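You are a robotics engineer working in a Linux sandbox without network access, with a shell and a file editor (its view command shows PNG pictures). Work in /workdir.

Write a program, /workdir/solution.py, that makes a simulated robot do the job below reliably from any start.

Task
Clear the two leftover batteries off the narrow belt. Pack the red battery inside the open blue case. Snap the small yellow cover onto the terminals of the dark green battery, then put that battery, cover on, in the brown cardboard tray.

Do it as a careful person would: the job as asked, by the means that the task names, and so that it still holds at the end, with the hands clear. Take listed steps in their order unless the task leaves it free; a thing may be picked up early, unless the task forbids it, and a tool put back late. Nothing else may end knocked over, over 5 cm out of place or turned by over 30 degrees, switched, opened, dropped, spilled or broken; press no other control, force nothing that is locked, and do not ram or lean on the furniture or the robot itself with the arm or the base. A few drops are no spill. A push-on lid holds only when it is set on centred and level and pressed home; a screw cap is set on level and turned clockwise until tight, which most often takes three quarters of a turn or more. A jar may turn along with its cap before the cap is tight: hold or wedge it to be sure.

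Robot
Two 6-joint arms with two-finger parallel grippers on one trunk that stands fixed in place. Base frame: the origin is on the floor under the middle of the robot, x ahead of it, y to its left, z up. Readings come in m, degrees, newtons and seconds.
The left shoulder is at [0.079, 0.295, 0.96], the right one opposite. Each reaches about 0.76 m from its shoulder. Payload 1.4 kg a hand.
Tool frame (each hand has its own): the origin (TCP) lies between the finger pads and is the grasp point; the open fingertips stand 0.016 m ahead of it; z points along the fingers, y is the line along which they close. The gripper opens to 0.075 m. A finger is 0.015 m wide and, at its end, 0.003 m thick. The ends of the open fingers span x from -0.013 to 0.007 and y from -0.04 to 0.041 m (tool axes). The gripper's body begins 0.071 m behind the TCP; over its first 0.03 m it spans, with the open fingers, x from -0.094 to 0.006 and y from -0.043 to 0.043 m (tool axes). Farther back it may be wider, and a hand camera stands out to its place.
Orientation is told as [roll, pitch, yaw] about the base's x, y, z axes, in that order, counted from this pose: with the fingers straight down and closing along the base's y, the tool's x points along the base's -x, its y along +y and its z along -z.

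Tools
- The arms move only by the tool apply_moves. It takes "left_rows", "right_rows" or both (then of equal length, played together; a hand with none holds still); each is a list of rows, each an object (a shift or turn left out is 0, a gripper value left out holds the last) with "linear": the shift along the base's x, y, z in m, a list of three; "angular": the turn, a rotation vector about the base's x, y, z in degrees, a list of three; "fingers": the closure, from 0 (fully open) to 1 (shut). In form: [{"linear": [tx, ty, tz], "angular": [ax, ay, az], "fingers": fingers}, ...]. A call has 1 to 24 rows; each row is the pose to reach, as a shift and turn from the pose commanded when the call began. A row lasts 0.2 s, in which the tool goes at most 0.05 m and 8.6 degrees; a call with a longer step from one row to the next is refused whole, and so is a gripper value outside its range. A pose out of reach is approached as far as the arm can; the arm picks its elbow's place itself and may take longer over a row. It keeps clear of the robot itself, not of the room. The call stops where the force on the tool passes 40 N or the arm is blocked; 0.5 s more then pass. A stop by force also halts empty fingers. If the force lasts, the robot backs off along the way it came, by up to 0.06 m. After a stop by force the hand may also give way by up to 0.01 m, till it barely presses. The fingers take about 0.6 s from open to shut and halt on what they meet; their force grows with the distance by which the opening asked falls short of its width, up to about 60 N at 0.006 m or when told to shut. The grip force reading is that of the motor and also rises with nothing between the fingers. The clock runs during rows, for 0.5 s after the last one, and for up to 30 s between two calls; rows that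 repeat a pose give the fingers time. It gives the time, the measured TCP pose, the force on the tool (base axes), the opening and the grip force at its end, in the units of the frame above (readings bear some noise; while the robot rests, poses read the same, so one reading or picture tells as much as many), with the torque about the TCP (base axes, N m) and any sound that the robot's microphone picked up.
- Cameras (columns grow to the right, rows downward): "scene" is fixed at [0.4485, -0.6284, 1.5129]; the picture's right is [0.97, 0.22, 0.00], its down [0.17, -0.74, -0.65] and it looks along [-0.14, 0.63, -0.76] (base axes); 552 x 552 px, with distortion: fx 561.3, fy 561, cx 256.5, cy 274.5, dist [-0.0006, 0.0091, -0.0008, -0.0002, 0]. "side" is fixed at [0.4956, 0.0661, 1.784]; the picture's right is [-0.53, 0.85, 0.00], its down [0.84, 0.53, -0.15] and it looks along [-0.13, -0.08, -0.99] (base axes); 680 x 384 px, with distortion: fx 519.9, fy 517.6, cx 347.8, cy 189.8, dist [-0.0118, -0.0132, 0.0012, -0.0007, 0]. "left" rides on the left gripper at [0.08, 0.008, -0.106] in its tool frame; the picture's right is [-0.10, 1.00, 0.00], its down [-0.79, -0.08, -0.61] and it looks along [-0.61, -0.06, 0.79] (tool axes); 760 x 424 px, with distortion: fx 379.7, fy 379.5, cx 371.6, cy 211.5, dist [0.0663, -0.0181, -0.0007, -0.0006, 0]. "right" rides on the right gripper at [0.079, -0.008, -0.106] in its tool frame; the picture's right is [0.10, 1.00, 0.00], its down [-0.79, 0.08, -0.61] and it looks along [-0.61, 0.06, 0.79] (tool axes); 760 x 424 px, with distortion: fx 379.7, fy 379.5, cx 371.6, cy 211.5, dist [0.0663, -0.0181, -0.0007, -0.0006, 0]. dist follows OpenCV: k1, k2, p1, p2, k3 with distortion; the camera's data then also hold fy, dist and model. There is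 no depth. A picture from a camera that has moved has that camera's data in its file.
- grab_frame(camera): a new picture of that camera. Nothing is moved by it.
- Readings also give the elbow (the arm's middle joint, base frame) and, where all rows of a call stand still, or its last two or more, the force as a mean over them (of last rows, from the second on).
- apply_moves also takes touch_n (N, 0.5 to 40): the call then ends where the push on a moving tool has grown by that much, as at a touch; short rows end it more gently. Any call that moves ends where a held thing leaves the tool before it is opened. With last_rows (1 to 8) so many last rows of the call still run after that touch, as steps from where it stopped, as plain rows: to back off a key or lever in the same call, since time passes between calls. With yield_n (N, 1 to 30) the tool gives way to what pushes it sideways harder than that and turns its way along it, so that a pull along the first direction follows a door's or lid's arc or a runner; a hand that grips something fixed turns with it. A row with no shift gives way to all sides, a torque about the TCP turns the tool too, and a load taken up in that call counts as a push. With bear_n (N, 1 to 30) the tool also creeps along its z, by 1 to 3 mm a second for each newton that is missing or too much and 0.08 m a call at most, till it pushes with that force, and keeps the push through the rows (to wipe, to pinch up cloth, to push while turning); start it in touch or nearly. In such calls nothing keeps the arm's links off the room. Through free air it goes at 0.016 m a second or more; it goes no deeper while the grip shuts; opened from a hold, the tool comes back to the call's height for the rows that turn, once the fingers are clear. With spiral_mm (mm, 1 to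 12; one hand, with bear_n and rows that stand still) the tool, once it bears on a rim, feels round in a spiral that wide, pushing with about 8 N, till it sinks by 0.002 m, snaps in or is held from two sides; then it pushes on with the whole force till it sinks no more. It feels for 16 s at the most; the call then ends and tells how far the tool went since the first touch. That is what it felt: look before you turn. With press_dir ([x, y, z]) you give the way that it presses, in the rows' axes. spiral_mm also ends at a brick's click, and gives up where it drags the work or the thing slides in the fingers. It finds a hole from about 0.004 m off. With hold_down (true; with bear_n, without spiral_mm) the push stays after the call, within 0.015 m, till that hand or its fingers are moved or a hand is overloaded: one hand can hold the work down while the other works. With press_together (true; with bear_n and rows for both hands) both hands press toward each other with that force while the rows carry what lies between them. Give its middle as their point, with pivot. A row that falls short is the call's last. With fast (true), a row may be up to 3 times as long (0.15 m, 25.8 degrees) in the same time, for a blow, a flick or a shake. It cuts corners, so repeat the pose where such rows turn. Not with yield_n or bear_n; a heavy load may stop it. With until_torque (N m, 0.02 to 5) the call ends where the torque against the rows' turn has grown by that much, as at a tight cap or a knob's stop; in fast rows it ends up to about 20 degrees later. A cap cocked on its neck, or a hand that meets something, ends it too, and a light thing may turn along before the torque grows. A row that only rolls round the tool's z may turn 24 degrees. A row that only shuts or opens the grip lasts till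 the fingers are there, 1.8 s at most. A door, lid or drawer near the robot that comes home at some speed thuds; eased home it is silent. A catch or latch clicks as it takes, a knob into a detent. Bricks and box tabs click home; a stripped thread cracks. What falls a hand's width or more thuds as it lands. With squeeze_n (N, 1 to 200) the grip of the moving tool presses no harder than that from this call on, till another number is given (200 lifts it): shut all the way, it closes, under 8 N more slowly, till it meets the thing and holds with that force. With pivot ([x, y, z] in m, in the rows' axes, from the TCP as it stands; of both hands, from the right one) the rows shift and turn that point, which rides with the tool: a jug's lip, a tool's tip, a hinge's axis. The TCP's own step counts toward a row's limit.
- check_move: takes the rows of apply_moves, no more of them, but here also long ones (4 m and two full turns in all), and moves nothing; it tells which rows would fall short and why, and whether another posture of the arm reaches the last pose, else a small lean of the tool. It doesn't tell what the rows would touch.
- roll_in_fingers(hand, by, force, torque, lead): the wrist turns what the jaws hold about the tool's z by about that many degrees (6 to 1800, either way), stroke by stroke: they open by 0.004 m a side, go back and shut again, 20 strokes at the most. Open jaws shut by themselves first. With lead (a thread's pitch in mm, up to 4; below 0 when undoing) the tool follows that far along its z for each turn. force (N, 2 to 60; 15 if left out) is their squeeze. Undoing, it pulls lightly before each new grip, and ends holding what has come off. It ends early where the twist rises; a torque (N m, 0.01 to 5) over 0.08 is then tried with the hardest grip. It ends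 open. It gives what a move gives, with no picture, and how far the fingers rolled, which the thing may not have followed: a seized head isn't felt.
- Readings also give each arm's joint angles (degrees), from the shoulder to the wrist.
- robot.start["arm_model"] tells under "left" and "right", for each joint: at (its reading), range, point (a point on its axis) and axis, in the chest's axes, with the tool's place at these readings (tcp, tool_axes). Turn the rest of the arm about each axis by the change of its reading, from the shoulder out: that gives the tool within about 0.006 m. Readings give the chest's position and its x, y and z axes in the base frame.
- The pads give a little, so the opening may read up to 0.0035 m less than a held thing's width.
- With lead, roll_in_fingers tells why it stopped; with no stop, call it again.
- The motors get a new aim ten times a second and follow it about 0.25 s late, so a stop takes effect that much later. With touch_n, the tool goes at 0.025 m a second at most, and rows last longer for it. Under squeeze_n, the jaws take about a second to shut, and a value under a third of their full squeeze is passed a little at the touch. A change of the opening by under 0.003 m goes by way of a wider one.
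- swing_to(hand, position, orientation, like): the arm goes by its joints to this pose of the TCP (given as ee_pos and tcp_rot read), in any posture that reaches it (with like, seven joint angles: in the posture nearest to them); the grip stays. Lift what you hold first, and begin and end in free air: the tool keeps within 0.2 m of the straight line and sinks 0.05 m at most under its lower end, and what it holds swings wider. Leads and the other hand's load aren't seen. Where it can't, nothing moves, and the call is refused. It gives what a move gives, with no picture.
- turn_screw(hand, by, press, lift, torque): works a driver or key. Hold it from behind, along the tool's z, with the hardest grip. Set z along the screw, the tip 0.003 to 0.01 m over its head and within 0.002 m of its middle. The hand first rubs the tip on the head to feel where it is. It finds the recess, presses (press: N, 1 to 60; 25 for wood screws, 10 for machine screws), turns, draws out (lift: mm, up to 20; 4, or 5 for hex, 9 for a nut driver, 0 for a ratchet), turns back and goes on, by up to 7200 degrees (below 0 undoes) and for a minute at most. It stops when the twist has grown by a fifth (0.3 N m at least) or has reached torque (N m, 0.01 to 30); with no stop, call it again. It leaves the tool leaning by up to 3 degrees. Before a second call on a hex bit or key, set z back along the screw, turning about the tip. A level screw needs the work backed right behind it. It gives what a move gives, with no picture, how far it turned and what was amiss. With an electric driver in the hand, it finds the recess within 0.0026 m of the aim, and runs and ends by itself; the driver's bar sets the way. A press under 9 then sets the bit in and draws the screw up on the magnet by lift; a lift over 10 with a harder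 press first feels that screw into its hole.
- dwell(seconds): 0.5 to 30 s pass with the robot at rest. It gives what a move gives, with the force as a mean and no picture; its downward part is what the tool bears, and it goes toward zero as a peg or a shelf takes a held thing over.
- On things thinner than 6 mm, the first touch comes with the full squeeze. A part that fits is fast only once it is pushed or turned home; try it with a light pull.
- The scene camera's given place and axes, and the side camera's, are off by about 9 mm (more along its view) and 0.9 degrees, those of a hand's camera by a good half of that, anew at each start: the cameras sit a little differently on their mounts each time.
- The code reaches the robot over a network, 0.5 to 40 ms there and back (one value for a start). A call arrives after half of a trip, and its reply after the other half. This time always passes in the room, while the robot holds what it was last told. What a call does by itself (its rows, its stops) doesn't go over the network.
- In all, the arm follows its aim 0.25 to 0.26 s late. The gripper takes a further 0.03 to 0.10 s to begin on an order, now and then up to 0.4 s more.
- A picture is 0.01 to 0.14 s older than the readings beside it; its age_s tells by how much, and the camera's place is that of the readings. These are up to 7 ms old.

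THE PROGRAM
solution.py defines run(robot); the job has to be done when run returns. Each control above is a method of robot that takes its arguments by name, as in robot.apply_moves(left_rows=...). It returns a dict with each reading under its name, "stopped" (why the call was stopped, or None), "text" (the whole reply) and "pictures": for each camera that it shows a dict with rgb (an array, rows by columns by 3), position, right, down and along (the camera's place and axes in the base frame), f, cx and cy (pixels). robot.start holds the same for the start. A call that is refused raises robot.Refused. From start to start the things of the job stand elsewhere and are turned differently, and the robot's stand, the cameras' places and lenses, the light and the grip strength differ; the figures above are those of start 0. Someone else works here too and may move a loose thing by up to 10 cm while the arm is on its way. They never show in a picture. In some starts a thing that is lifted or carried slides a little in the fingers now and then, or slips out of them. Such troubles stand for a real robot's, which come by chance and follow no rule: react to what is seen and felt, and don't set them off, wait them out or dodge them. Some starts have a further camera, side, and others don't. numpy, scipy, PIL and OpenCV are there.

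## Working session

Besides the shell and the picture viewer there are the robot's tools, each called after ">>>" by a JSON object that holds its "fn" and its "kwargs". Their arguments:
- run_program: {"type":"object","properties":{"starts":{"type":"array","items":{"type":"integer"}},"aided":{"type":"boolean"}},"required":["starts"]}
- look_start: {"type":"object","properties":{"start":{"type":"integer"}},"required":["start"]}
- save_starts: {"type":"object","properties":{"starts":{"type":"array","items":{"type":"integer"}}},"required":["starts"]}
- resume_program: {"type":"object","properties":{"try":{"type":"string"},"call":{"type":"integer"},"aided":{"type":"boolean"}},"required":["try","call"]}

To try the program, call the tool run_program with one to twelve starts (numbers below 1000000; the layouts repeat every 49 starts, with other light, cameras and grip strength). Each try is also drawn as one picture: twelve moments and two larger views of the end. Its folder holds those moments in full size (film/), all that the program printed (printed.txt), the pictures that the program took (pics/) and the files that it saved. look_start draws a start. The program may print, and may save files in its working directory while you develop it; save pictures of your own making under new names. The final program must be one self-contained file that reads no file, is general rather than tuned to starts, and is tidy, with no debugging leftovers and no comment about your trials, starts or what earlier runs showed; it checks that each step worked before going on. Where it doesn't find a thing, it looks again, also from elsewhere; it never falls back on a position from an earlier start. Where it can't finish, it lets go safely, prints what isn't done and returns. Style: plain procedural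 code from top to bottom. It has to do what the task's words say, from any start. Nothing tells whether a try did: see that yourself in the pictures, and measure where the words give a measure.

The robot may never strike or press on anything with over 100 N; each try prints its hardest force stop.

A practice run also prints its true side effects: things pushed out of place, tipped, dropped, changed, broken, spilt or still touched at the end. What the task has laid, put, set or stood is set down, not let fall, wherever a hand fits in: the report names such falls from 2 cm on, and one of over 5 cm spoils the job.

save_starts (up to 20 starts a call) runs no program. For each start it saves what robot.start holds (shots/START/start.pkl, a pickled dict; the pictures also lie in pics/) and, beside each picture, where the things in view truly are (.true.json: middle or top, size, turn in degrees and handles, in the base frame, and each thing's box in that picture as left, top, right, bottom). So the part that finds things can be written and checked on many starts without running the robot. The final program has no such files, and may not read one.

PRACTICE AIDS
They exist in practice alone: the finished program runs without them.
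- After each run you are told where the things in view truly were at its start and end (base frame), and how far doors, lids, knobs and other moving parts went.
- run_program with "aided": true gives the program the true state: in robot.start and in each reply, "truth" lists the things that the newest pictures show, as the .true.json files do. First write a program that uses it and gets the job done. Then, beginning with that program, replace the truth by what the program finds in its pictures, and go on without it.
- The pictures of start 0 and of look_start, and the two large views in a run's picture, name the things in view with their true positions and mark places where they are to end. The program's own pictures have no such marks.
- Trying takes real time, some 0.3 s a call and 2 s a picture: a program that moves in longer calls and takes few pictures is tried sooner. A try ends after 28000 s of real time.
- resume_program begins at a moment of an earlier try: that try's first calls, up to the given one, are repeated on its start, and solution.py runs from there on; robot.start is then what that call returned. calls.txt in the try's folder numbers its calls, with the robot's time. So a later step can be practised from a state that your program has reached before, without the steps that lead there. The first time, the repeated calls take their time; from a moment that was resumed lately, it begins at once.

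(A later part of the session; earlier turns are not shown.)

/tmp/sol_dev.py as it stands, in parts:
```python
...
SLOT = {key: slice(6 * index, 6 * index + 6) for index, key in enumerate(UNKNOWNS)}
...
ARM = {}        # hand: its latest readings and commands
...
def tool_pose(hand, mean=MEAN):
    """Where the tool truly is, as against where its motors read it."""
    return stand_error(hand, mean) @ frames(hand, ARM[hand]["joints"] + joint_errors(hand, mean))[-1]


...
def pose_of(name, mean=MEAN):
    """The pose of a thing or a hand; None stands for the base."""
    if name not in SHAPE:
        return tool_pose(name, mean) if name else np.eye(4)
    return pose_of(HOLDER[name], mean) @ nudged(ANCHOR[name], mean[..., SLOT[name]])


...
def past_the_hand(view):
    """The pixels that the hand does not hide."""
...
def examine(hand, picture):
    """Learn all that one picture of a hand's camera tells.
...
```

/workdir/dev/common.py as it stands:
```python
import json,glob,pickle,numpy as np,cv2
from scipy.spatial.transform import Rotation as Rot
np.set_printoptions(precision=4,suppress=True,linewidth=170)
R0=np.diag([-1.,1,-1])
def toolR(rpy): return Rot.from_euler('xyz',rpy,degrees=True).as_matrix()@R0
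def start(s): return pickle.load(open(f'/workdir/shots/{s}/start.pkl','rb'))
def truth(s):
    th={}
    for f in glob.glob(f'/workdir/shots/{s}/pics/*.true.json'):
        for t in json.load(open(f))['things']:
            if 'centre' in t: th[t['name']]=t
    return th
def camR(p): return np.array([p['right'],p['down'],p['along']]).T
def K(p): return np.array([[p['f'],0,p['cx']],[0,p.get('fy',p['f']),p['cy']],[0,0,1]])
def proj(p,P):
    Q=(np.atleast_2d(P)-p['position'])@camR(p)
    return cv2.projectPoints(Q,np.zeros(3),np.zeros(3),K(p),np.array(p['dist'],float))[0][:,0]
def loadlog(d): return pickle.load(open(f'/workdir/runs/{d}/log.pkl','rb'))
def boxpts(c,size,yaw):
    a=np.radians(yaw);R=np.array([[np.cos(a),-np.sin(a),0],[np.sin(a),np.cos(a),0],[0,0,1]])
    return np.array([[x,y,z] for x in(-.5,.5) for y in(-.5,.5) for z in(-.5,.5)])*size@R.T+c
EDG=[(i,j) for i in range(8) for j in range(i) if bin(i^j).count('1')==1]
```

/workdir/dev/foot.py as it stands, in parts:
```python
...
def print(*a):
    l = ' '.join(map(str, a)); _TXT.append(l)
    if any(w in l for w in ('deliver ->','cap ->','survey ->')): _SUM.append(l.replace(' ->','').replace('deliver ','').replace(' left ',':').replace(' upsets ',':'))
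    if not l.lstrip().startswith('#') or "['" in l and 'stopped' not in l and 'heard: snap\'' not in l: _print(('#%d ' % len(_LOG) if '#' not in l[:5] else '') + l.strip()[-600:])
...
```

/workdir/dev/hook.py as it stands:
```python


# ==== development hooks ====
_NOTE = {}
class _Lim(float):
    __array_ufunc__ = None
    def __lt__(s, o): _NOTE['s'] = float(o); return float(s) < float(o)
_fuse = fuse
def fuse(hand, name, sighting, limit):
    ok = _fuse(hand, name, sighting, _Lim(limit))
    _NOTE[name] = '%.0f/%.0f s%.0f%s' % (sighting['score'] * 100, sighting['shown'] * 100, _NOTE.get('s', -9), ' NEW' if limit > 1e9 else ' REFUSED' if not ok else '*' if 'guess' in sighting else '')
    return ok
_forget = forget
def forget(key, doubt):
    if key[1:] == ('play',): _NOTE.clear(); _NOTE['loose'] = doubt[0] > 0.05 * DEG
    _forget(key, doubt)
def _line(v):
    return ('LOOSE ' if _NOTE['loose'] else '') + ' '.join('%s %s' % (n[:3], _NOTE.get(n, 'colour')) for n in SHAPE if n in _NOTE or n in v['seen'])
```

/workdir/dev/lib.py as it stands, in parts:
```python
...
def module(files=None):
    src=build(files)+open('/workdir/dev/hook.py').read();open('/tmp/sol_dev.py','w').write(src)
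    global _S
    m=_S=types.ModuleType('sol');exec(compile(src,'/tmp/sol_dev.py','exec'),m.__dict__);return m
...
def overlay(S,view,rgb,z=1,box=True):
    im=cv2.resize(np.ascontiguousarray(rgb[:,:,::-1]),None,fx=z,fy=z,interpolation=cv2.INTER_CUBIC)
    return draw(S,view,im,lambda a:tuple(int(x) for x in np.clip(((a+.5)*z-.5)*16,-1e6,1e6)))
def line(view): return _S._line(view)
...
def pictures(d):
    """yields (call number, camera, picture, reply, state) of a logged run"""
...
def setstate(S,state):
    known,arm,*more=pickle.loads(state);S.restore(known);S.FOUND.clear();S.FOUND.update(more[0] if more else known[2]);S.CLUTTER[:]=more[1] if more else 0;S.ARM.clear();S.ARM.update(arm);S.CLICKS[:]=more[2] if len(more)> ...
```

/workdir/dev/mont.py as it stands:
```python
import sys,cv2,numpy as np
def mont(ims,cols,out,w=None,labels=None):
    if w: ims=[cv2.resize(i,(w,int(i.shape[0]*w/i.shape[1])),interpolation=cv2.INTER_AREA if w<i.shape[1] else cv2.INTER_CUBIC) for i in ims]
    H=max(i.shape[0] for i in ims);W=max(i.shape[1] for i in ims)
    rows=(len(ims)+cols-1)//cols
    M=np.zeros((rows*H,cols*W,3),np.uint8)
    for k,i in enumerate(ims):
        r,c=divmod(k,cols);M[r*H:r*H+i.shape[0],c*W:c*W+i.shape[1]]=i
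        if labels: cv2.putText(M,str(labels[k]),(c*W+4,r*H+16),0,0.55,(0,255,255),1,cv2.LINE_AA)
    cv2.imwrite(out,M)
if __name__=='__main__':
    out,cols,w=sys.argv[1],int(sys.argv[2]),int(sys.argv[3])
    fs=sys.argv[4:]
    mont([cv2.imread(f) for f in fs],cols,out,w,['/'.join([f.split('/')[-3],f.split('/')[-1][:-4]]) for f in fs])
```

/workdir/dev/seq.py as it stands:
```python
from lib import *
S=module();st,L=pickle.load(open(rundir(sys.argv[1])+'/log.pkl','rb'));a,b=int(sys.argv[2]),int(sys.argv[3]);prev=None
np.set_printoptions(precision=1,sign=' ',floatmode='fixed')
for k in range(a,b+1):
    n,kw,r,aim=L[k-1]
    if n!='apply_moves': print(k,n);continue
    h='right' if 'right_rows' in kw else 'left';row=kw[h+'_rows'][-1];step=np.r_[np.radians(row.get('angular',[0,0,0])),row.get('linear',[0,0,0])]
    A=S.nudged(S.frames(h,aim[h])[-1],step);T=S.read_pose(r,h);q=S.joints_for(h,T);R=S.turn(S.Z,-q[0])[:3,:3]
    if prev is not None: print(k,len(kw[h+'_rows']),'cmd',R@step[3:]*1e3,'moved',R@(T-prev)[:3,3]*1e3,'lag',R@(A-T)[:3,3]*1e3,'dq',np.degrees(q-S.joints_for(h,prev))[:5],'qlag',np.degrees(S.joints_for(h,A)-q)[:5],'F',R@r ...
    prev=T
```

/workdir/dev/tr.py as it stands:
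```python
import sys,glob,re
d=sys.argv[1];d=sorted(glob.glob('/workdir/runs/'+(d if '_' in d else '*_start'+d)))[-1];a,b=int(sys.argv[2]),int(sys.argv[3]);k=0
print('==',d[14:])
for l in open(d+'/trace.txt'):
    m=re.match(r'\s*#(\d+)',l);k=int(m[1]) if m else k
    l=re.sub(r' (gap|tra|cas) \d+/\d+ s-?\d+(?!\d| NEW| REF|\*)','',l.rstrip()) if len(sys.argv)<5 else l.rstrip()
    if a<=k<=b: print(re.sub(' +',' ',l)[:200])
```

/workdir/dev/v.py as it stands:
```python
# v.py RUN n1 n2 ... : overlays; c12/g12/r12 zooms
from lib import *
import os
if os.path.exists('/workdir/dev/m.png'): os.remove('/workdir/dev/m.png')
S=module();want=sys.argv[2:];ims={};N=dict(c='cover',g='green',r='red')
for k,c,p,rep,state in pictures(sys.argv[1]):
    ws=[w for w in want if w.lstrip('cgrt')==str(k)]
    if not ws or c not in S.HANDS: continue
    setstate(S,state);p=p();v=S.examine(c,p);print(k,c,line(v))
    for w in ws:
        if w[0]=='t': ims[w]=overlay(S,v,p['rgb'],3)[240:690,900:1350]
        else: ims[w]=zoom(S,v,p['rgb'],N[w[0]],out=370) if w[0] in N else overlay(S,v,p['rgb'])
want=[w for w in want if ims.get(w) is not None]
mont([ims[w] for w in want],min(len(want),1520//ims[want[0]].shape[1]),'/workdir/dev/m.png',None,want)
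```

>>> {"fn": "run_program", "kwargs": {"starts": [7,11,14,16,18,19,20,21]}}

```text
start 7: the program ran to its end; ended at 210 s after 162 calls; force stops 0; side effects: none; picture: runs/017_start7/film.png
truly, at the start (base frame, m): block battery middle [0.53, 0.015, 0.744], turned 35.0 degrees; blue battery case top [0.591, 0.18, 0.738], turned -13.0 degrees; used battery middle [0.579, -0.042, 0.759], turned 36.0 degrees; shipping tray top [0.543, -0.29, 0.74], turned -101.0 degrees; terminal cover middle [0.52, -0.15, 0.741], turned -90.0 degrees; shipping tray middle [0.543, -0.29, 0.771], turned -101.0 degrees
truly, at the end (base frame, m): block battery middle [0.605, 0.176, 0.748], turned 79.0 degrees; blue battery case top [0.591, 0.18, 0.738], turned -13.0 degrees; used battery middle [0.541, -0.291, 0.764], turned 83.0 degrees; shipping tray top [0.543, -0.29, 0.74], turned -101.0 degrees; terminal cover middle [0.541, -0.291, 0.791], turned 82.0 degrees; shipping tray middle [0.543, -0.29, 0.771], turned -101.0 degrees; battery case middle [0.591, 0.18, 0.748], turned -13.0 degrees
truly, parts that move: infeed mode selector turns from -35 (shut) to 35 (open) degrees: -35 at the start, -35 to -35 on the way, -35 at the end; infeed start button slides from 0 (shut) to 3 (open) mm: -0 at the start, -0 to -0 on the way, -0 at the end; infeed emergency stop slides from 0 (shut) to 6 (open) mm: 0 at the start, 0 to 0 on the way, 0 at the end; infeed main switch turns from 0 (shut) to 90 (open) degrees: 90 at the start, 90 to 90 on the way, 90 at the end
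#10 survey:0 #47 red:2 #83 cap:2 #131 cap:1 #161 green:0 | calls 162 pics 37 cpu 28

start 11: the program ran to its end; ended at 238 s after 184 calls; force stops 0; side effects: none; picture: runs/017_start11/film.png
truly, at the start (base frame, m): block battery middle [0.534, 0.175, 0.744], turned 97.0 degrees; blue battery case top [0.53, 0.314, 0.738], turned -115.0 degrees; used battery middle [0.577, -0.105, 0.759], turned -4.0 degrees; shipping tray top [0.542, -0.249, 0.74], turned -2.0 degrees; terminal cover middle [0.52, -0.1, 0.741], turned -90.0 degrees; battery case middle [0.53, 0.314, 0.748], turned -115.0 degrees; shipping tray middle [0.542, -0.249, 0.771], turned -2.0 degrees
truly, at the end (base frame, m): block battery middle [0.523, 0.302, 0.748], turned 152.0 degrees; blue battery case top [0.53, 0.314, 0.738], turned -115.0 degrees; used battery middle [0.541, -0.25, 0.764], turned -3.0 degrees; shipping tray top [0.542, -0.249, 0.74], turned -2.0 degrees; terminal cover middle [0.542, -0.25, 0.791], turned 179.0 degrees; battery case middle [0.53, 0.314, 0.748], turned -115.0 degrees; shipping tray middle [0.542, -0.249, 0.771], turned -2.0 degrees
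truly, parts that move: infeed mode selector turns from -35 (shut) to 35 (open) degrees: -35 at the start, -35 to -35 on the way, -35 at the end; infeed start button slides from 0 (shut) to 3 (open) mm: -0 at the start, -0 to -0 on the way, -0 at the end; infeed emergency stop slides from 0 (shut) to 6 (open) mm: 0 at the start, 0 to 0 on the way, 0 at the end
#45 Setback: no hand gets at the green battery
#48 Setback: no hand gets at the green battery
#49 Setback: no hand gets at the green battery
#10 survey:0 #45 red:2 #61 survey:0 #97 cap:2 #149 cap:1 #183 green:0 | calls 184 pics 39 cpu 36

start 14: the program ran to its end; ended at 146 s after 119 calls; force stops 0; side effects: none; picture: runs/017_start14/film.png
truly, at the start (base frame, m): block battery middle [0.494, 0.052, 0.744], turned 25.0 degrees; blue battery case top [0.5, 0.262, 0.738], turned 34.0 degrees; used battery middle [0.452, -0.055, 0.759], turned 2.0 degrees; shipping tray top [0.495, -0.336, 0.74], turned -106.0 degrees; terminal cover middle [0.47, -0.1, 0.741], turned -90.0 degrees; shipping tray middle [0.495, -0.336, 0.771], turned -106.0 degrees; battery case middle [0.5, 0.262, 0.748], turned 34.0 degrees
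truly, at the end (base frame, m): block battery middle [0.5, 0.263, 0.748], turned -56.0 degrees; blue battery case top [0.5, 0.262, 0.738], turned 34.0 degrees; used battery middle [0.496, -0.337, 0.764], turned 78.0 degrees; shipping tray top [0.495, -0.336, 0.74], turned -106.0 degrees; terminal cover middle [0.496, -0.337, 0.791], turned 78.0 degrees; shipping tray middle [0.495, -0.336, 0.771], turned -106.0 degrees; battery case middle [0.5, 0.262, 0.748], turned 34.0 degrees
truly, parts that move: infeed start button slides from 0 (shut) to 3 (open) mm: -0 at the start, -0 to -0 on the way, -0 at the end; infeed mode selector turns from -35 (shut) to 35 (open) degrees: -35 at the start, -35 to -35 on the way, -35 at the end; infeed emergency stop slides from 0 (shut) to 6 (open) mm: 0 at the start, 0 to 0 on the way, 0 at the end; infeed main switch turns from 0 (shut) to 90 (open) degrees: 90 at the start, 90 to 90 on the way, 90 at the end
#10 survey:0 #42 red:2 #86 cap:1 #118 green:0 | calls 119 pics 25 cpu 14

start 16: the program ran to its end; ended at 497 s after 426 calls; force stops 0; side effects: used battery is still touched; picture: runs/017_start16/film.png
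truly, at the start (base frame, m): block battery middle [0.45, -0.006, 0.744], turned -138.0 degrees; blue battery case top [0.426, 0.221, 0.739], turned -130.0 degrees; used battery middle [0.519, -0.028, 0.759], turned -134.0 degrees; shipping tray top [0.449, -0.417, 0.74], turned -84.0 degrees; terminal cover middle [0.42, -0.15, 0.741], turned -90.0 degrees; shipping tray middle [0.449, -0.417, 0.771], turned -84.0 degrees; battery case middle [0.426, 0.221, 0.749], turned -130.0 degrees
truly, at the end (base frame, m): block battery middle [0.424, 0.222, 0.748], turned -127.0 degrees; blue battery case top [0.426, 0.221, 0.739], turned -130.0 degrees; used battery middle [0.498, -0.114, 0.773], turned -166.0 degrees; shipping tray top [0.449, -0.417, 0.74], turned -84.0 degrees; terminal cover middle [0.496, -0.116, 0.801], turned -165.0 degrees; battery case middle [0.426, 0.221, 0.749], turned -130.0 degrees; shipping tray middle [0.449, -0.417, 0.771], turned -84.0 degrees; tape measure middle [0.767, 0.05, 0.768], turned -90.0 degrees; infeed start button middle [0.335, -0.068, 0.4], slid to -0.0 (shut 0.0, open 0.003); infeed emergency stop middle [0.324, -0.121, 0.403], slid to 0.0 (shut 0.0, open 0.006); infeed mode selector middle [0.33, -0.013, 0.395], turned to -35.0 degrees (shut -35.0, open 35.0)
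truly, parts that move: infeed start button slides from 0 (shut) to 3 (open) mm: -0 at the start, -0 to -0 on the way, -0 at the end; infeed mode selector turns from -35 (shut) to 35 (open) degrees: -35 at the start, -35 to -35 on the way, -35 at the end; infeed emergency stop slides from 0 (shut) to 6 (open) mm: 0 at the start, 0 to 0 on the way, 0 at the end; infeed main switch turns from 0 (shut) to 90 (open) degrees: 90 at the start, 90 to 90 on the way, 90 at the end
#12 Setback: the red battery is not where it was
#35 Setback: stopped in row 7 (left hand): the held thing left the tool; the commanded pose is now the measured one
#61 Setback: stopped in row 10 (left hand): the held thing left the tool; the commanded pose is now the measured one
#92 Setback: stopped in row 5 (left hand): the held thing left the tool; the commanded pose is now the measured one
#210 Setback: something is in the way of the green battery
#225 Setback: something is in the way of the green battery
#242 Setback: something is in the way of the green battery
#258 Setback: something is in the way of the green battery
#274 Setback: something is in the way of the green battery
#290 Setback: something is in the way of the green battery
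#306 Setback: something is in the way of the green battery
#322 Setback: something is in the way of the green battery
#337 Setback: something is in the way of the green battery
#355 Setback: something is in the way of the green battery
#372 Setback: something is in the way of the green battery
#389 Setback: something is in the way of the green battery
#404 Setback: something is in the way of the green battery
#419 Setback: something is in the way of the green battery
#426 play:957 < command:987 < drive:1002 < steer:1035 < lower_to:1056 < put:1221 < free_hands:1313 < run:1350 < run:1426 RuntimeError('picture budget')
#10 survey:0 #77 survey:0 #136 red:2 #183 cap:1 | calls 426 pics 86 cpu 66

start 18: the program ran to its end; ended at 155 s after 125 calls; force stops 0; side effects: none; picture: runs/017_start18/film.png
truly, at the start (base frame, m): block battery middle [0.518, 0.058, 0.744], turned 135.0 degrees; blue battery case top [0.494, 0.304, 0.738], turned 167.0 degrees; used battery middle [0.387, 0.096, 0.759], turned 158.0 degrees; shipping tray top [0.453, -0.33, 0.74], turned 62.0 degrees; terminal cover middle [0.42, -0.05, 0.741], turned -90.0 degrees; battery case middle [0.494, 0.304, 0.748], turned 167.0 degrees; shipping tray middle [0.453, -0.33, 0.771], turned 62.0 degrees
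truly, at the end (base frame, m): block battery middle [0.491, 0.303, 0.748], turned -101.0 degrees; blue battery case top [0.494, 0.304, 0.738], turned 167.0 degrees; used battery middle [0.455, -0.331, 0.764], turned -108.0 degrees; shipping tray top [0.453, -0.33, 0.74], turned 62.0 degrees; terminal cover middle [0.455, -0.331, 0.791], turned 74.0 degrees; shipping tray middle [0.453, -0.33, 0.771], turned 62.0 degrees; battery case middle [0.494, 0.304, 0.748], turned 167.0 degrees
truly, parts that move: infeed start button slides from 0 (shut) to 3 (open) mm: -0 at the start, -0 to -0 on the way, -0 at the end; infeed emergency stop slides from 0 (shut) to 6 (open) mm: 0 at the start, 0 to 0 on the way, 0 at the end
#10 survey:0 #39 red:2 #91 cap:1 #124 green:0 | calls 125 pics 26 cpu 15

start 19: the program ran to its end; ended at 201 s after 163 calls; force stops 0; side effects: none; picture: runs/017_start19/film.png
truly, at the start (base frame, m): block battery middle [0.532, 0.109, 0.744], turned -48.0 degrees; blue battery case top [0.507, 0.296, 0.738], turned 163.0 degrees; used battery middle [0.504, 0.015, 0.759], turned -58.0 degrees; shipping tray top [0.501, -0.271, 0.74], turned 6.0 degrees; terminal cover middle [0.47, -0.05, 0.741], turned -90.0 degrees; shipping tray middle [0.501, -0.271, 0.771], turned 6.0 degrees; battery case middle [0.507, 0.296, 0.748], turned 163.0 degrees
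truly, at the end (base frame, m): block battery middle [0.508, 0.3, 0.748], turned -109.0 degrees; blue battery case top [0.507, 0.296, 0.738], turned 163.0 degrees; used battery middle [0.498, -0.272, 0.764], turned -165.0 degrees; shipping tray top [0.501, -0.271, 0.74], turned 6.0 degrees; terminal cover middle [0.498, -0.272, 0.791], turned -164.0 degrees; shipping tray middle [0.501, -0.271, 0.771], turned 6.0 degrees; battery case middle [0.507, 0.296, 0.748], turned 163.0 degrees
truly, parts that move: infeed mode selector turns from -35 (shut) to 35 (open) degrees: -35 at the start, -35 to -35 on the way, -35 at the end; infeed start button slides from 0 (shut) to 3 (open) mm: -0 at the start, -0 to -0 on the way, -0 at the end; infeed emergency stop slides from 0 (shut) to 6 (open) mm: 0 at the start, 0 to 0 on the way, 0 at the end; infeed main switch turns from 0 (shut) to 90 (open) degrees: 90 at the start, 90 to 90 on the way, 90 at the end
#14 Setback: the red battery is not where it was
#10 survey:0 #50 red:2 #96 cap:1 #125 green:1 #162 green:0 | calls 163 pics 35 cpu 24

start 20: the program ran to its end; ended at 155 s after 120 calls; force stops 0; side effects: none; picture: runs/017_start20/film.png
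truly, at the start (base frame, m): block battery middle [0.563, 0.132, 0.744], turned 34.0 degrees; blue battery case top [0.519, 0.375, 0.738], turned -162.0 degrees; used battery middle [0.564, 0.033, 0.759], turned -17.0 degrees; shipping tray top [0.505, -0.306, 0.74], turned -8.0 degrees; terminal cover middle [0.47, -0.05, 0.741], turned -90.0 degrees; battery case middle [0.519, 0.375, 0.748], turned -162.0 degrees; shipping tray middle [0.505, -0.306, 0.771], turned -8.0 degrees
truly, at the end (base frame, m): block battery middle [0.518, 0.375, 0.748], turned -64.0 degrees; blue battery case top [0.519, 0.375, 0.738], turned -162.0 degrees; used battery middle [0.504, -0.307, 0.764], turned -4.0 degrees; shipping tray top [0.505, -0.306, 0.74], turned -8.0 degrees; terminal cover middle [0.505, -0.307, 0.791], turned -3.0 degrees; shipping tray middle [0.505, -0.306, 0.771], turned -8.0 degrees; battery case middle [0.519, 0.375, 0.748], turned -162.0 degrees
truly, parts that move: infeed mode selector turns from -35 (shut) to 35 (open) degrees: -35 at the start, -35 to -35 on the way, -35 at the end
#10 survey:0 #42 red:2 #87 cap:1 #119 green:0 | calls 120 pics 27 cpu 16

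start 21: the program ran to its end; ended at 178 s after 150 calls; force stops 0; side effects: none; picture: runs/017_start21/film.png
truly, at the start (base frame, m): block battery middle [0.481, 0.098, 0.744], turned -75.0 degrees; blue battery case top [0.462, 0.334, 0.738], turned -5.0 degrees; used battery middle [0.471, -0.093, 0.759], turned -77.0 degrees; shipping tray top [0.464, -0.371, 0.74], turned 114.0 degrees; terminal cover middle [0.42, -0.1, 0.741], turned -90.0 degrees; battery case middle [0.462, 0.334, 0.748], turned -5.0 degrees; shipping tray middle [0.464, -0.371, 0.771], turned 114.0 degrees; tape measure middle [0.65, 0.281, 0.768], turned -90.0 degrees
truly, at the end (base frame, m): block battery middle [0.461, 0.335, 0.748], turned 79.0 degrees; blue battery case top [0.462, 0.334, 0.738], turned -5.0 degrees; used battery middle [0.464, -0.376, 0.764], turned 105.0 degrees; shipping tray top [0.464, -0.371, 0.74], turned 114.0 degrees; terminal cover middle [0.465, -0.376, 0.791], turned 105.0 degrees; shipping tray middle [0.464, -0.371, 0.771], turned 114.0 degrees; battery case middle [0.462, 0.334, 0.748], turned -5.0 degrees; tape measure middle [0.65, 0.281, 0.768], turned -90.0 degrees
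truly, parts that move: infeed mode selector turns from -35 (shut) to 35 (open) degrees: -35 at the start, -35 to -35 on the way, -35 at the end; infeed start button slides from 0 (shut) to 3 (open) mm: -0 at the start, -0 to -0 on the way, -0 at the end; infeed emergency stop slides from 0 (shut) to 6 (open) mm: 0 at the start, 0 to 0 on the way, 0 at the end
#10 survey:0 #40 red:2 #121 cap:1 #149 green:0 | calls 150 pics 30 cpu 18
```

```bash
cd /workdir/dev; grep "grasp ->\|stopped in\|best_goal" ../runs/017_start16/trace.txt | head -16 | cut -c1-100; python3 tr.py 017_start16 183 226; python3 seq.py 017_start16 202 210;  python3 seq.py 017_start16 217 225
```

```text
#32 grasp -> opening 47.6
#34 best_goal -> (0.421 0.228 0.757 h-40 t21)
   #35 ['stopped in row 7 (left hand): the held thing left the tool; the commanded pose is now the m
Setback: stopped in row 7 (left hand): the held thing left the tool; the commanded pose is now the m
#58 grasp -> opening 47.6
#60 best_goal -> (0.422 0.226 0.759 h-33 t21)
   #61 ['stopped in row 10 (left hand): the held thing left the tool; the commanded pose is now the 
Setback: stopped in row 10 (left hand): the held thing left the tool; the commanded pose is now the 
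#91 grasp -> opening 25.2
   #92 ['stopped in row 5 (left hand): the held thing left the tool; the commanded pose is now the m
Setback: stopped in row 5 (left hand): the held thing left the tool; the commanded pose is now the m
#113 grasp -> opening 25.2
#115 best_goal -> (0.434 0.233 0.759 h52 t15)
#117 best_goal -> (0.431 0.233 0.759 h-33 t19)
#119 best_goal -> (0.421 0.221 0.762 h-42 t19)
#121 best_goal -> (0.421 0.220 0.762 h-37 t19)
== 017_start16
 #183 r [ 0. -0.3 -0.2] gre 85/93 s2 cov colour red 90/62 s0
#183 cap -> left 1
#183 best_grip -> green 0.8 right w16 (0.514 -0.036 0.772 h46 t20)
#183 best_grip -> green 0.8 right w16 (0.514 -0.036 0.772 h46 t20)
#188 lower_to -> [0.5 0.1 1.8] tilt 0.2 lag 1.1 Fz 1.4
 #189 r [0.8 0.3 0.6] gre 81/90 s1 cov colour red 90/52 s0
#192 lower_to -> [ 0.6 -0.3 -1.6] tilt 0.1 lag 0.5 Fz 1.5
 #193 r [-0.1 -0.3 -0.2] gre 89/83 s0 cov colour red 86/24 s0
#195 grasp -> opening 16.4
 #197 r [-0.3 -0. -0.3] gre 88/46 s2 cov colour red 81/45 s0
#197 best_goal -> (0.446 -0.424 0.773 h8 t20)
 #200 r [ 1.5 -1.8 1. ] LOOSE gre 84/63 s7 cov colour
#200 best_goal -> (0.450 -0.422 0.780 h14 t18)
#203 lower_to -> [ 0.4 -1.3 1.8] tilt 0.4 lag 0.7 Fz 0.0
 #204 r [-0.7 0.4 -0.4] LOOSE gre 89/59 s0 cov colour
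#207 lower_to -> [-0.1 -0.3 4.2] tilt 1.1 lag 1.7 Fz 4.8
#210 touch_down -> [-0. -0.8 9.2] tilt 1.1 lag 1.4 Fz 4.1
Setback: something is in the way of the green battery
 #215 r [0.9 0.7 0.4] gre 74/59 s0 cov colour
#215 best_goal -> (0.496 -0.119 0.776 h14 t16)
 #217 r [-0.2 -0.2 -0.1] gre 82/61 s0 cov colour
#217 best_goal -> (0.496 -0.119 0.776 h14 t16)
#218 lower_to -> [-0.4 -0.8 1.1] tilt 0.4 lag 0.7 Fz 0.9
 #219 r [0.1 0. 0.1] gre 82/62 s0 cov colour
#222 lower_to -> [0.7 0.3 4. ] tilt 0.7 lag 1.7 Fz 3.3
#225 touch_down -> [0.9 0. 8.9] tilt 0.6 lag 1.5 Fz 4.0
Setback: something is in the way of the green battery
203 2 cmd [ 0.0  0.8 -2.0] moved [ 0.6  0.8 -0.7] lag [ 0.6  2.2 -3.1] dq [ 0.1  0.1 -0.0 -0.2  0.0] qlag [ 0.4  0.7 -0.3 -0.1 -0.2] F [-0.8 -1.4  0.0]
204 grab_frame
205 3 cmd [ 0.5  0.6 -5.0] moved [-0.4  1.4 -3.5] lag [ 1.6  1.3 -4.7] dq [ 0.5  0.5  0.1 -0.4 -0.7] qlag [ 0.2  1.0 -0.4 -0.4 -0.1] F [-1.8 -0.3  3.8]
206 2 cmd [ 0.3 -0.1 -3.4] moved [ 0.2  0.2 -0.1] lag [ 1.7  1.0 -7.9] dq [ 0.0  0.0 -0.0 -0.0 -0.0] qlag [ 0.3  1.4 -0.4 -0.9 -0.3] F [-1.4 -1.4  3.8]
207 2 cmd [ 0.2  0.0 -3.3] moved [ 0.6 -0.3 -0.2] lag [  1.3   1.4 -11.0] dq [ 0.0  0.2 -0.4  0.3 -0.2] qlag [ 0.3  1.7  0.0 -1.6 -0.3] F [-4.8 -0.9  4.8]
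208 2 cmd [-0.1  0.2 -1.5] moved [ 0.3  0.1 -0.1] lag [  1.0   1.5 -12.4] dq [ 0.0  0.1 -0.1  0.0 -0.0] qlag [ 0.3  1.8  0.1 -1.8 -0.3] F [-5.5 -0.8  6.4]
209 3 cmd [-6.2 -1.7  4.0] moved [-0.2 -0.8  0.1] lag [-5.1  0.6 -8.5] dq [-0.1 -0.0  0.0  0.0 -0.1] qlag [ 0.1  1.2  0.2  0.1  0.1] F [-4.2  0.1  2.8]
210 2 cmd [-2.8 -0.9 -2.5] moved [ 0.1 -0.3  0.0] lag [ -8.0  -0.1 -10.9] dq [-0.0  0.0 -0.0  0.0  0.0] qlag [ 0.0  1.4  0.4  0.3 -0.1] F [-1.0 -0.1  4.1]
217 grab_frame
219 grab_frame
220 3 cmd [ 0.4  1.0 -5.0] moved [ 1.2  0.4 -3.5] lag [-0.7  0.1 -6.0] dq [ 0.0  0.4  0.1 -0.7  0.1] qlag [-0.0  0.9 -0.3 -0.1  0.2] F [-1.0 -0.1  0.4]
221 2 cmd [-0.2  0.3 -3.3] moved [ 0.0  0.1 -0.3] lag [-1.0  0.4 -8.9] dq [ 0.0  0.0  0.0 -0.0 -0.0] qlag [-0.1  1.3 -0.3 -0.3  0.4] F [-1.7 -1.4  2.1]
222 2 cmd [-0.6  0.1 -3.1] moved [-0.0 -0.1 -0.5] lag [ -1.5   0.5 -11.5] dq [-0.0  0.0  0.1 -0.1  0.2] qlag [-0.0  1.7 -0.4 -0.4  0.3] F [-4.4 -0.7  3.3]
223 2 cmd [-0.5  0.1 -1.5] moved [ 0.1  0.1 -0.1] lag [ -2.2   0.6 -12.9] dq [ 0.0  0.0 -0.0  0.0 -0.0] qlag [-0.0  1.8 -0.3 -0.4  0.3] F [-4.6 -0.1  4.6]
224 2 cmd [-3.5 -0.6  2.7] moved [-0.0 -0.6  0.3] lag [ -5.6   0.6 -10.5] dq [-0.0  0.1 -0.2  0.2 -0.1] qlag [ 0.0  1.1  0.4 -0.1  0.1] F [-1.1  0.0  2.4]
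225 2 cmd [-3.0 -0.7 -3.1] moved [ 0.0  0.0 -0.2] lag [ -8.6  -0.1 -13.4] dq [ 0.0  0.0  0.0 -0.0 -0.0] qlag [-0.0  1.5  0.4  0.4 -0.0] F [ 0.1 -0.0  4.0]
```

```bash
cd /workdir/dev; python3 tr.py 017_start19 108 136 all; python3 tr.py 017_start21 60 121; python3 tr.py 017_start11 42 63 all
```

```text
== 017_start19
 #109 l [-0.1 0. -0.1] gap 100/21 s0 gre 74/53 s0 cov colour
#109 best_goal -> (0.461 0.002 0.773 h-58 t14)
#113 lower_to -> [-0.2 -0.6 1.5] tilt 0.2 lag 0.7 Fz 1.1
 #114 l [ 0.1 -0. 0.1] gre 73/53 s0 cov colour
#115 lower_to -> [-0.5 0.4 1.5] tilt 0.3 lag 0.4 Fz 0.7
#121 touch_down -> [-1.2 0.7 0.5] tilt 0.6 lag 1.4 Fz 3.9
 #125 l [ 0. 0. -0.3] tra 42/64 s1 gap 95/26 s0 gre 71/91 s1 cov colour
#125 deliver -> green left 1
#125 best_grip -> green 1.4 right w16 (0.461 0.000 0.772 h122 t10)
#125 best_grip -> green 1.4 right w16 (0.461 0.000 0.772 h122 t10)
 #128 r [-0.8 -2. -0.6] cas 70/33 s3 gre 74/65 s6 cov colour
#128 best_grip -> green 0.6 right w16 (0.462 0.000 0.772 h122 t10)
#131 lower_to -> [-1. 0.5 0.4] tilt 0.3 lag 0.8 Fz 1.1
 #132 r [-0.8 -0.6 -1.2] cas 79/86 s3 gre 71/72 s0 cov colour red 62/48 s2
== 017_start21
#62 touch_down -> [0.7 1. 0.8] tilt 0.3 lag 1.2 Fz 3.7
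#64 grasp -> opening 1.7
 #66 r [ 0.1 -0.4 -0.4] gre 75/100 s3 cov 88/62 s3
#66 best_goal -> (0.462 -0.094 0.805 h104 t10)
 #68 r [-1.1 0.7 0.1] gre 95/100 s4 cov 87/60 s1
#68 best_goal -> (0.463 -0.095 0.805 h103 t10)
#70 lower_to -> [-1. -0.8 -0.1] tilt 0.5 lag 0.6 Fz 0.3
 #71 r [-0.2 0.1 -0.1] gre 96/76 s1 cov 78/60 s1
#73 lower_to -> [0.1 0.7 1.1] tilt 0.6 lag 0.6 Fz 1.7
 #74 r [0.1 0.1 0.1] gre 90/67 s0 cov 64/60 s2
#82 lower_to -> [ 0.4 -0.3 -2.1] tilt 1.3 lag 0.5 Fz 1.0
#87 touch_down -> [ 0.7 0.1 -0.7] tilt 1.2 lag 1.4 Fz 4.2
 #92 r [-0.1 -0. -0.1] gre 93/74 s0 cov 75/60 s0
#92 best_goal -> (0.463 -0.096 0.807 h104 t10)
 #94 r [-0.1 0. 0.1] gre 93/100 s2 cov 88/60 s0
#94 best_goal -> (0.463 -0.097 0.807 h104 t11)
#98 lower_to -> [-1. 0. -1.6] tilt 0.2 lag 0.7 Fz 1.5
 #99 r [-0. -0.2 -0. ] gre 95/74 s0 cov 76/57 s0
#101 lower_to -> [ 0. -0.5 -1.6] tilt 0.6 lag 0.6 Fz 0.0
 #102 r [ 0.3 -0.4 -0. ] gre 92/61 s1 cov 80/64 s6
#107 lower_to -> [-0.6 0.3 -0.7] tilt 0.8 lag 0.7 Fz 0.2
 #112 ['heard: snap']
#115 touch_down -> [-0.8 0.5 -4.9] tilt 1.1 lag 1.4 Fz 3.9
 #121 r [0.1 0.3 0.2] gre 76/57 s0 cov colour
#121 cap -> left 1
#121 best_grip -> green 0.5 right w16 (0.463 -0.098 0.772 h103 t10)
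#121 best_grip -> green 0.5 right w16 (0.463 -0.098 0.772 h103 t10)
== 017_start11
 #45 l [-0.8 -0.2 -0.1] tra 88/36 s0 cas 87/81 s1 gap 72/65 s0 gre colour red colour
#45 deliver -> red left 2
#45 best_grip -> green inf left w16 (0.586 -0.129 0.753 h-91 t-35)
#45 best_grip -> green inf left w16 (0.586 -0.129 0.753 h-91 t-35)
#45 best_grip -> green inf left w16 (0.586 -0.129 0.753 h-91 t-35)
Setback: no hand gets at the green battery
#48 best_grip -> green inf left w16 (0.586 -0.129 0.753 h-91 t-35)
#48 best_grip -> green inf left w16 (0.586 -0.129 0.753 h-91 t-35)
#48 best_grip -> green inf left w16 (0.586 -0.129 0.753 h-91 t-35)
Setback: no hand gets at the green battery
#49 best_grip -> green inf left w16 (0.586 -0.129 0.753 h-91 t-35)
#49 best_grip -> green inf left w16 (0.586 -0.129 0.753 h-91 t-35)
#49 best_grip -> green inf left w16 (0.586 -0.129 0.753 h-91 t-35)
Setback: no hand gets at the green battery
 #53 r [-5.2 -3.1 0.2] cas 74/51 s0 NEW gap 96/31 s-0 NEW gre 82/100 s2 NEW cov 81/100 s1 NEW
 #55 r [ 4. -1.5 0.7] tra 96/86 s2 NEW gap 100/22 s0 cov 79/100 s0
 #59 l [-4.9 -6.1 4.5] cas 72/75 s0 gap 97/42 s1 gre 72/58 s2
 #61 l [ 5.9 1.3 -3.2] tra 83/31 s1 cas 84/31 s10 gap 100/50 s0
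#61 survey -> upsets 0
 #63 l [ 0.4 0.9 -0.2] cas 75/85 s2 gap 97/44 s0
```

```bash
cd /workdir/dev; export OMP_NUM_THREADS=1; python3 tr.py 017_start11 10 41 | grep "NEW\|REF"; cat > t1.py <<'E'
from lib import *
S=module()
for k,c,p,rep,state in pictures('017_start16'):
    if k in (197,200,204,215,217,219,231,233,247,263,279):
        setstate(S,state);v=S.examine(c,p());H=S.inv(S.tool_pose(c))@S.pose_of('green')
        print(k,line(v),H[:3,3]*1e3,np.degrees(np.arctan2(H[0,2],-H[2,2])),np.sqrt(np.diag(S.COVARIANCE)[S.SLOT['green']])*1e3,S.ARM[c]['opening'])
E
python3 t1.py; python3 v.py 017_start16 t197 t200 t219
```

```text
 #10 l [ 6.4 5. -3.8] red 66/100 s0 NEW
 #18 l [-0.1 0.5 0. ] LOOSE gre 61/100 s-0 NEW cov 49/100 s0 red 54/100 s0
197 cas 59/66 s0 gap 81/52 s0 gre 88/46 s2 cov colour red 81/45 s0 [1.5407 0.1924 9.9654] -20.116478923877843 [12.882  35.8703 14.2274  0.4699  0.2202  0.7925] 0.0164
200 LOOSE tra 96/42 s1 gap 100/23 s1 gre 84/63 s7 cov colour [ 7.0273 -0.3394 14.8688] -17.65357588373874 [ 23.1401 103.3467  19.4236   1.4636   0.354    2.9067] 0.0161
204 LOOSE tra 100/28 s0 gre 89/59 s0 cov colour [ 7.1182 -0.4007 15.1845] -16.15312863192908 [ 30.8582 131.0076  21.4629   1.9997   0.4549   3.9894] 0.0161
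215 tra 91/37 s1 gap 100/26 s3 gre 74/59 s0 cov colour [ 7.1727 -0.4115 15.2388] -16.446785751760636 [ 30.9778 129.2338  18.8854   2.0001   0.4479   3.988 ] 0.0161
217 gap 100/55 s0 gre 82/61 s0 cov colour [ 7.1295 -0.4183 15.256 ] -16.310886846003964 [ 31.203  129.0357  17.7897   2.0188   0.4471   4.0124] 0.0161
219 gap 100/54 s0 gre 82/62 s0 cov colour [ 7.0827 -0.45   15.3897] -15.968475655976427 [ 31.4341 128.9782  17.2804   2.0418   0.4485   4.0448] 0.0161
247 gap 100/57 s0 gre 82/61 s0 cov colour [ 7.1142 -0.4573 15.4114] -16.50522206181222 [ 32.3474 133.361   16.6929   2.1024   0.4607   4.1709] 0.0161
263 gap 100/57 s0 gre 84/63 s0 cov colour [ 7.1648 -0.4456 15.3517] -16.43375127748655 [ 33.0591 135.8519  16.8662   2.154    0.4711   4.2724] 0.0161
279 gap 100/57 s0 gre 78/61 s0 cov colour [ 7.133  -0.4582 15.3885] -16.569279750361847 [ 33.7542 139.0047  17.0261   2.1996   0.4816   4.3689] 0.0161
197 right cas 59/66 s0 gap 81/52 s0 gre 88/46 s2 cov colour red 81/45 s0
200 right LOOSE tra 96/42 s1 gap 100/23 s1 gre 84/63 s7 cov colour
219 right gap 100/54 s0 gre 82/62 s0 cov colour
```

View /workdir/dev/m.png

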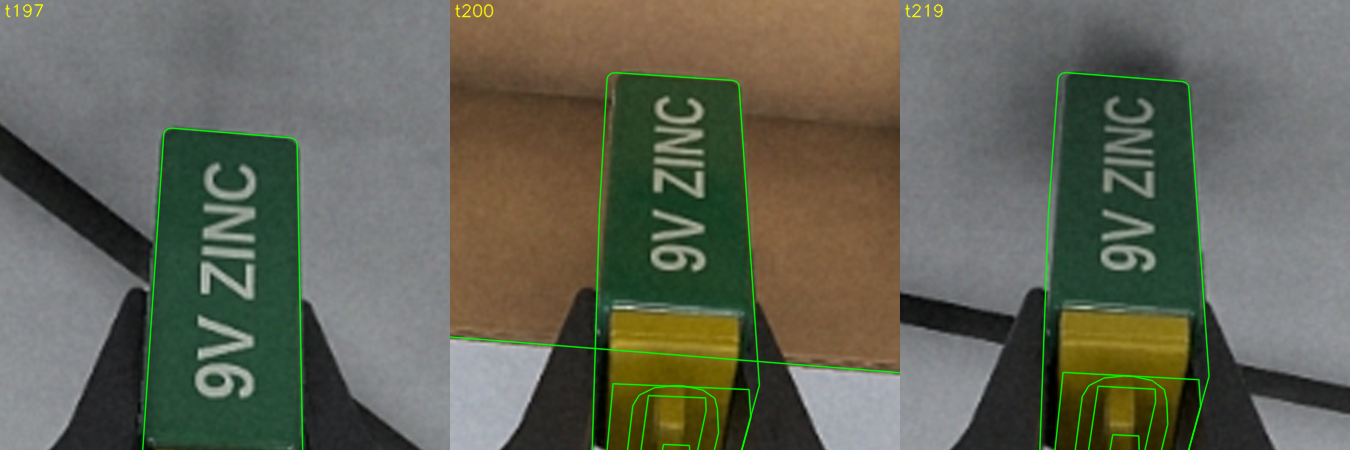

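```bash
cd /workdir/dev; export OMP_NUM_THREADS=1; python3 seq.py 017_start21 75 90; python3 v.py 017_start21 c74 c92 c102 g121; cp m.png /tmp/a.png; python3 v.py 017_start11 g18 g12 g45 r18; python3 - <<'E'
import cv2,numpy as np
a,b=cv2.imread('/tmp/a.png'),cv2.imread('m.png');w=max(a.shape[1],b.shape[1]);P=lambda x:np.pad(x,((0,0),(0,w-x.shape[1]),(0,0)))
cv2.imwrite('m.png',np.vstack([P(a),P(b)]))
E
```

```text
76 2 cmd [-1.4 -0.7 -0.8] moved [-1.4 -1.3 -1.2] lag [-2.0 -2.6 -5.5] dq [-0.1  0.2 -0.1  0.3 -0.1] qlag [-0.3  0.7  0.0  0.0 -0.1] F [-1.0  1.8  1.4]
77 2 cmd [ 0.3  0.4 -2.2] moved [ 0.0  0.9 -1.6] lag [-1.7 -3.0 -6.1] dq [ 0.1  0.2 -0.0 -0.1  0.0] qlag [-0.4  0.8  0.0 -0.1 -0.0] F [-8.8 -1.3  1.2]
78 2 cmd [ 0.1  0.7 -1.1] moved [-0.9  0.2 -2.3] lag [-0.8 -2.5 -4.9] dq [ 0.0  0.3  0.1 -0.0 -0.0] qlag [-0.3  0.6 -0.0 -0.2  0.0] F [-8.9 -0.3  0.6]
79 2 cmd [ 0.7  0.9  0.1] moved [ 1.7 -0.5 -0.7] lag [-1.7 -1.2 -4.1] dq [-0.1  0.1 -0.1 -0.4  0.0] qlag [-0.2  0.5  0.1  0.0  0.0] F [ 1.8  1.2  2.0]
80 2 cmd [-0.8  0.4 -0.0] moved [-1.9  0.4 -0.8] lag [-0.6 -1.1 -3.4] dq [ 0.0  0.0  0.1  0.3  0.0] qlag [-0.1  0.5 -0.0 -0.1  0.0] F [ 2.0  0.0  1.1]
81 2 cmd [ 0.9  0.5  0.1] moved [-0.1  0.3 -0.1] lag [ 0.3 -0.8 -3.2] dq [ 0.0 -0.0  0.0 -0.0 -0.0] qlag [-0.1  0.5 -0.1 -0.3  0.0] F [-4.2  0.4  0.2]
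82 2 cmd [ 0.6  0.6  0.1] moved [ 1.3  0.7  0.3] lag [-0.4 -1.0 -3.4] dq [ 0.1 -0.0 -0.0 -0.3  0.0] qlag [-0.1  0.5 -0.1 -0.1  0.0] F [-3.0  0.2  1.0]
83 2 cmd [ 0.0  0.7 -1.7] moved [ 0.5 -0.2 -0.2] lag [-0.8 -0.2 -4.9] dq [-0.0  0.0 -0.0 -0.1 -0.0] qlag [-0.1  0.7 -0.1 -0.2  0.1] F [-2.4  0.6  1.0]
84 2 cmd [-3.2  0.4 -4.7] moved [-0.1  0.4 -2.1] lag [-3.9 -0.2 -7.5] dq [ 0.1  0.1  0.2 -0.4  0.0] qlag [-0.1  1.0 -0.1  0.4  0.1] F [ 0.9  0.3  2.2]
85 2 cmd [ 0.2  0.7 -1.5] moved [ 0.1  0.5 -0.1] lag [-3.8 -0.0 -8.9] dq [ 0.1  0.0 -0.0 -0.0 -0.0] qlag [-0.0  1.2 -0.1  0.2  0.1] F [ 0.9 -0.8  3.0]
86 2 cmd [-0.3  0.2 -0.7] moved [ 0.0  0.1  0.0] lag [-4.1  0.1 -9.6] dq [ 0.0  0.0 -0.0  0.0 -0.0] qlag [-0.0  1.1  0.2 -0.0  0.1] F [ 0.9 -0.2  2.6]
87 2 cmd [-1.7  0.3 -3.1] moved [ 0.0  0.0 -0.3] lag [ -5.9   0.4 -12.4] dq [ 0.0  0.0  0.0 -0.1  0.0] qlag [ 0.0  1.4  0.3  0.0  0.1] F [ 1.7  0.1  4.2]
88 3 cmd [-3.7  0.4 -6.4] moved [-0.2  0.0 -0.4] lag [ -9.3   0.8 -18.3] dq [-0.0  0.0  0.0  0.0  0.1] qlag [ 0.0  2.0  0.7 -0.1  0.1] F [-0.9 -0.6  5.6]
89 4 cmd [ -7.8   0.7 -12.3] moved [-0.2 -0.1 -1.1] lag [-16.9   1.6 -29.5] dq [-0.0  0.1  0.0 -0.1  0.0] qlag [ 0.0  3.2  1.3 -0.1  0.5] F [-3.6 -0.4  8.9]
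90 7 cmd [16.9 -1.6 29.5] moved [ 1.0 -0.0  2.4] lag [-1.0  0.0 -2.4] dq [ 0.0 -0.0 -0.5  0.5 -0.1] qlag [-0.0  0.0  0.5 -0.5  0.1] F [ 2.0 -0.2  1.6]
74 right cas 44/34 s0 gap 100/63 s0 gre 90/67 s0 cov 64/60 s2
92 right cas 42/35 s0 gap 100/61 s0 gre 93/74 s0 cov 75/60 s0
102 right cas 44/34 s0 gap 100/63 s0 gre 92/61 s1 cov 80/64 s6
121 right gap 100/37 s0 gre 76/57 s0 cov colour
12 left gap 78/45 s0 gre 47/100 s1 cov 54/100 s1 red 74/100 s1
18 left LOOSE gap 52/50 s0 gre 61/100 s-0 NEW cov 49/100 s0 red 54/100 s0
45 left tra 88/36 s0 cas 87/81 s1 gap 72/65 s0 gre colour red colour
```

View /workdir/dev/m.png

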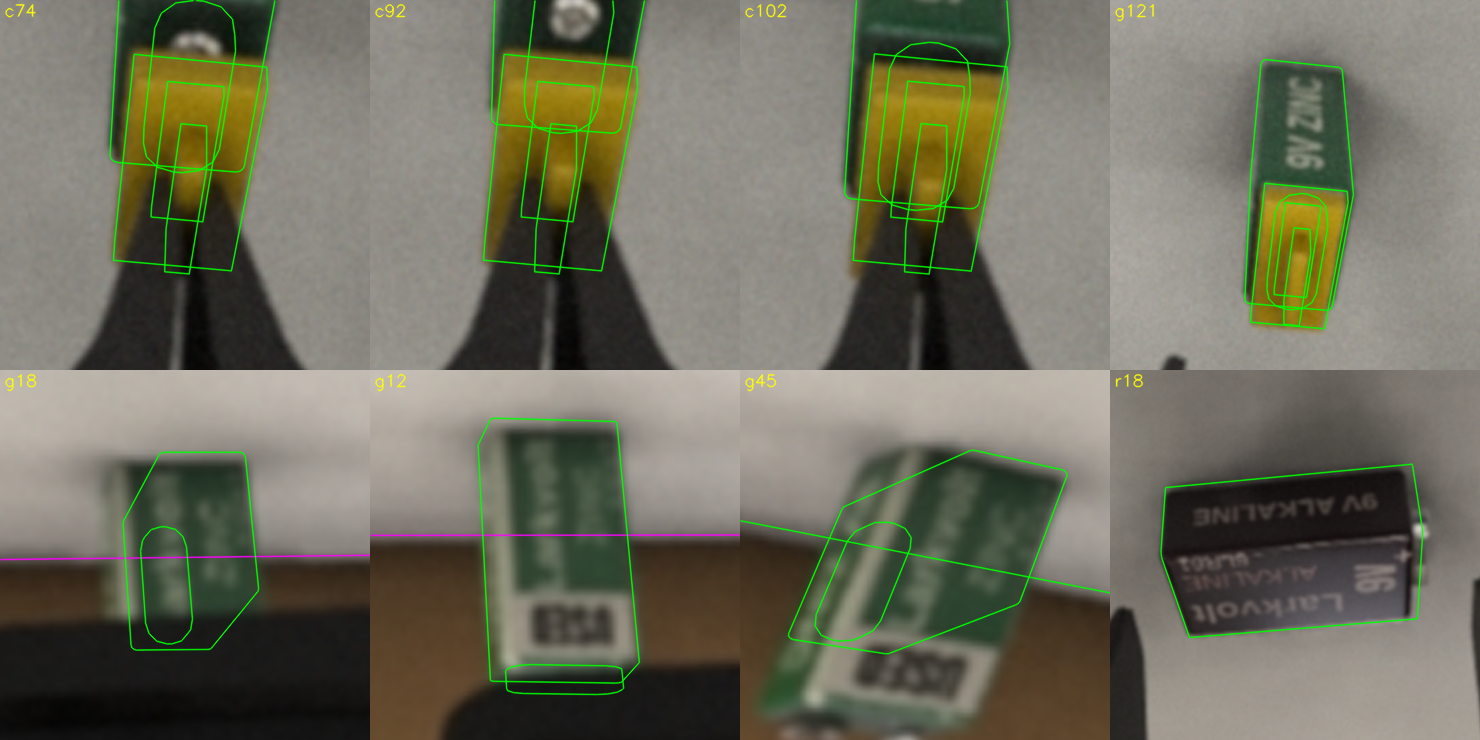

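```bash
cd /workdir/dev; export OMP_NUM_THREADS=1; cat > t1.py <<'E'
from lib import *
S=module();ims=[];lab=[]
for run,ks in (('017_start11',(12,18,45,53)),('017_start21',(66,121))):
  for k,c,p,rep,state in pictures(run):
    if k in ks:
        setstate(S,state);p=p();v=S.examine(c,p);im=overlay(S,v,p['rgb']);m=np.uint8(S.past_the_hand(v))
        im=np.uint8(255*(im/255)**.6)
        cv2.drawContours(im,cv2.findContours(m,cv2.RETR_LIST,cv2.CHAIN_APPROX_NONE)[0],-1,(0,0,255),1);ims.append(im[170:]);lab.append('%d %s %.0f'%(k,c,S.ARM[c]['opening']*1e3))
mont(ims,2,'m.png',None,lab)
E
python3 t1.py
```

```text
(no output)
```

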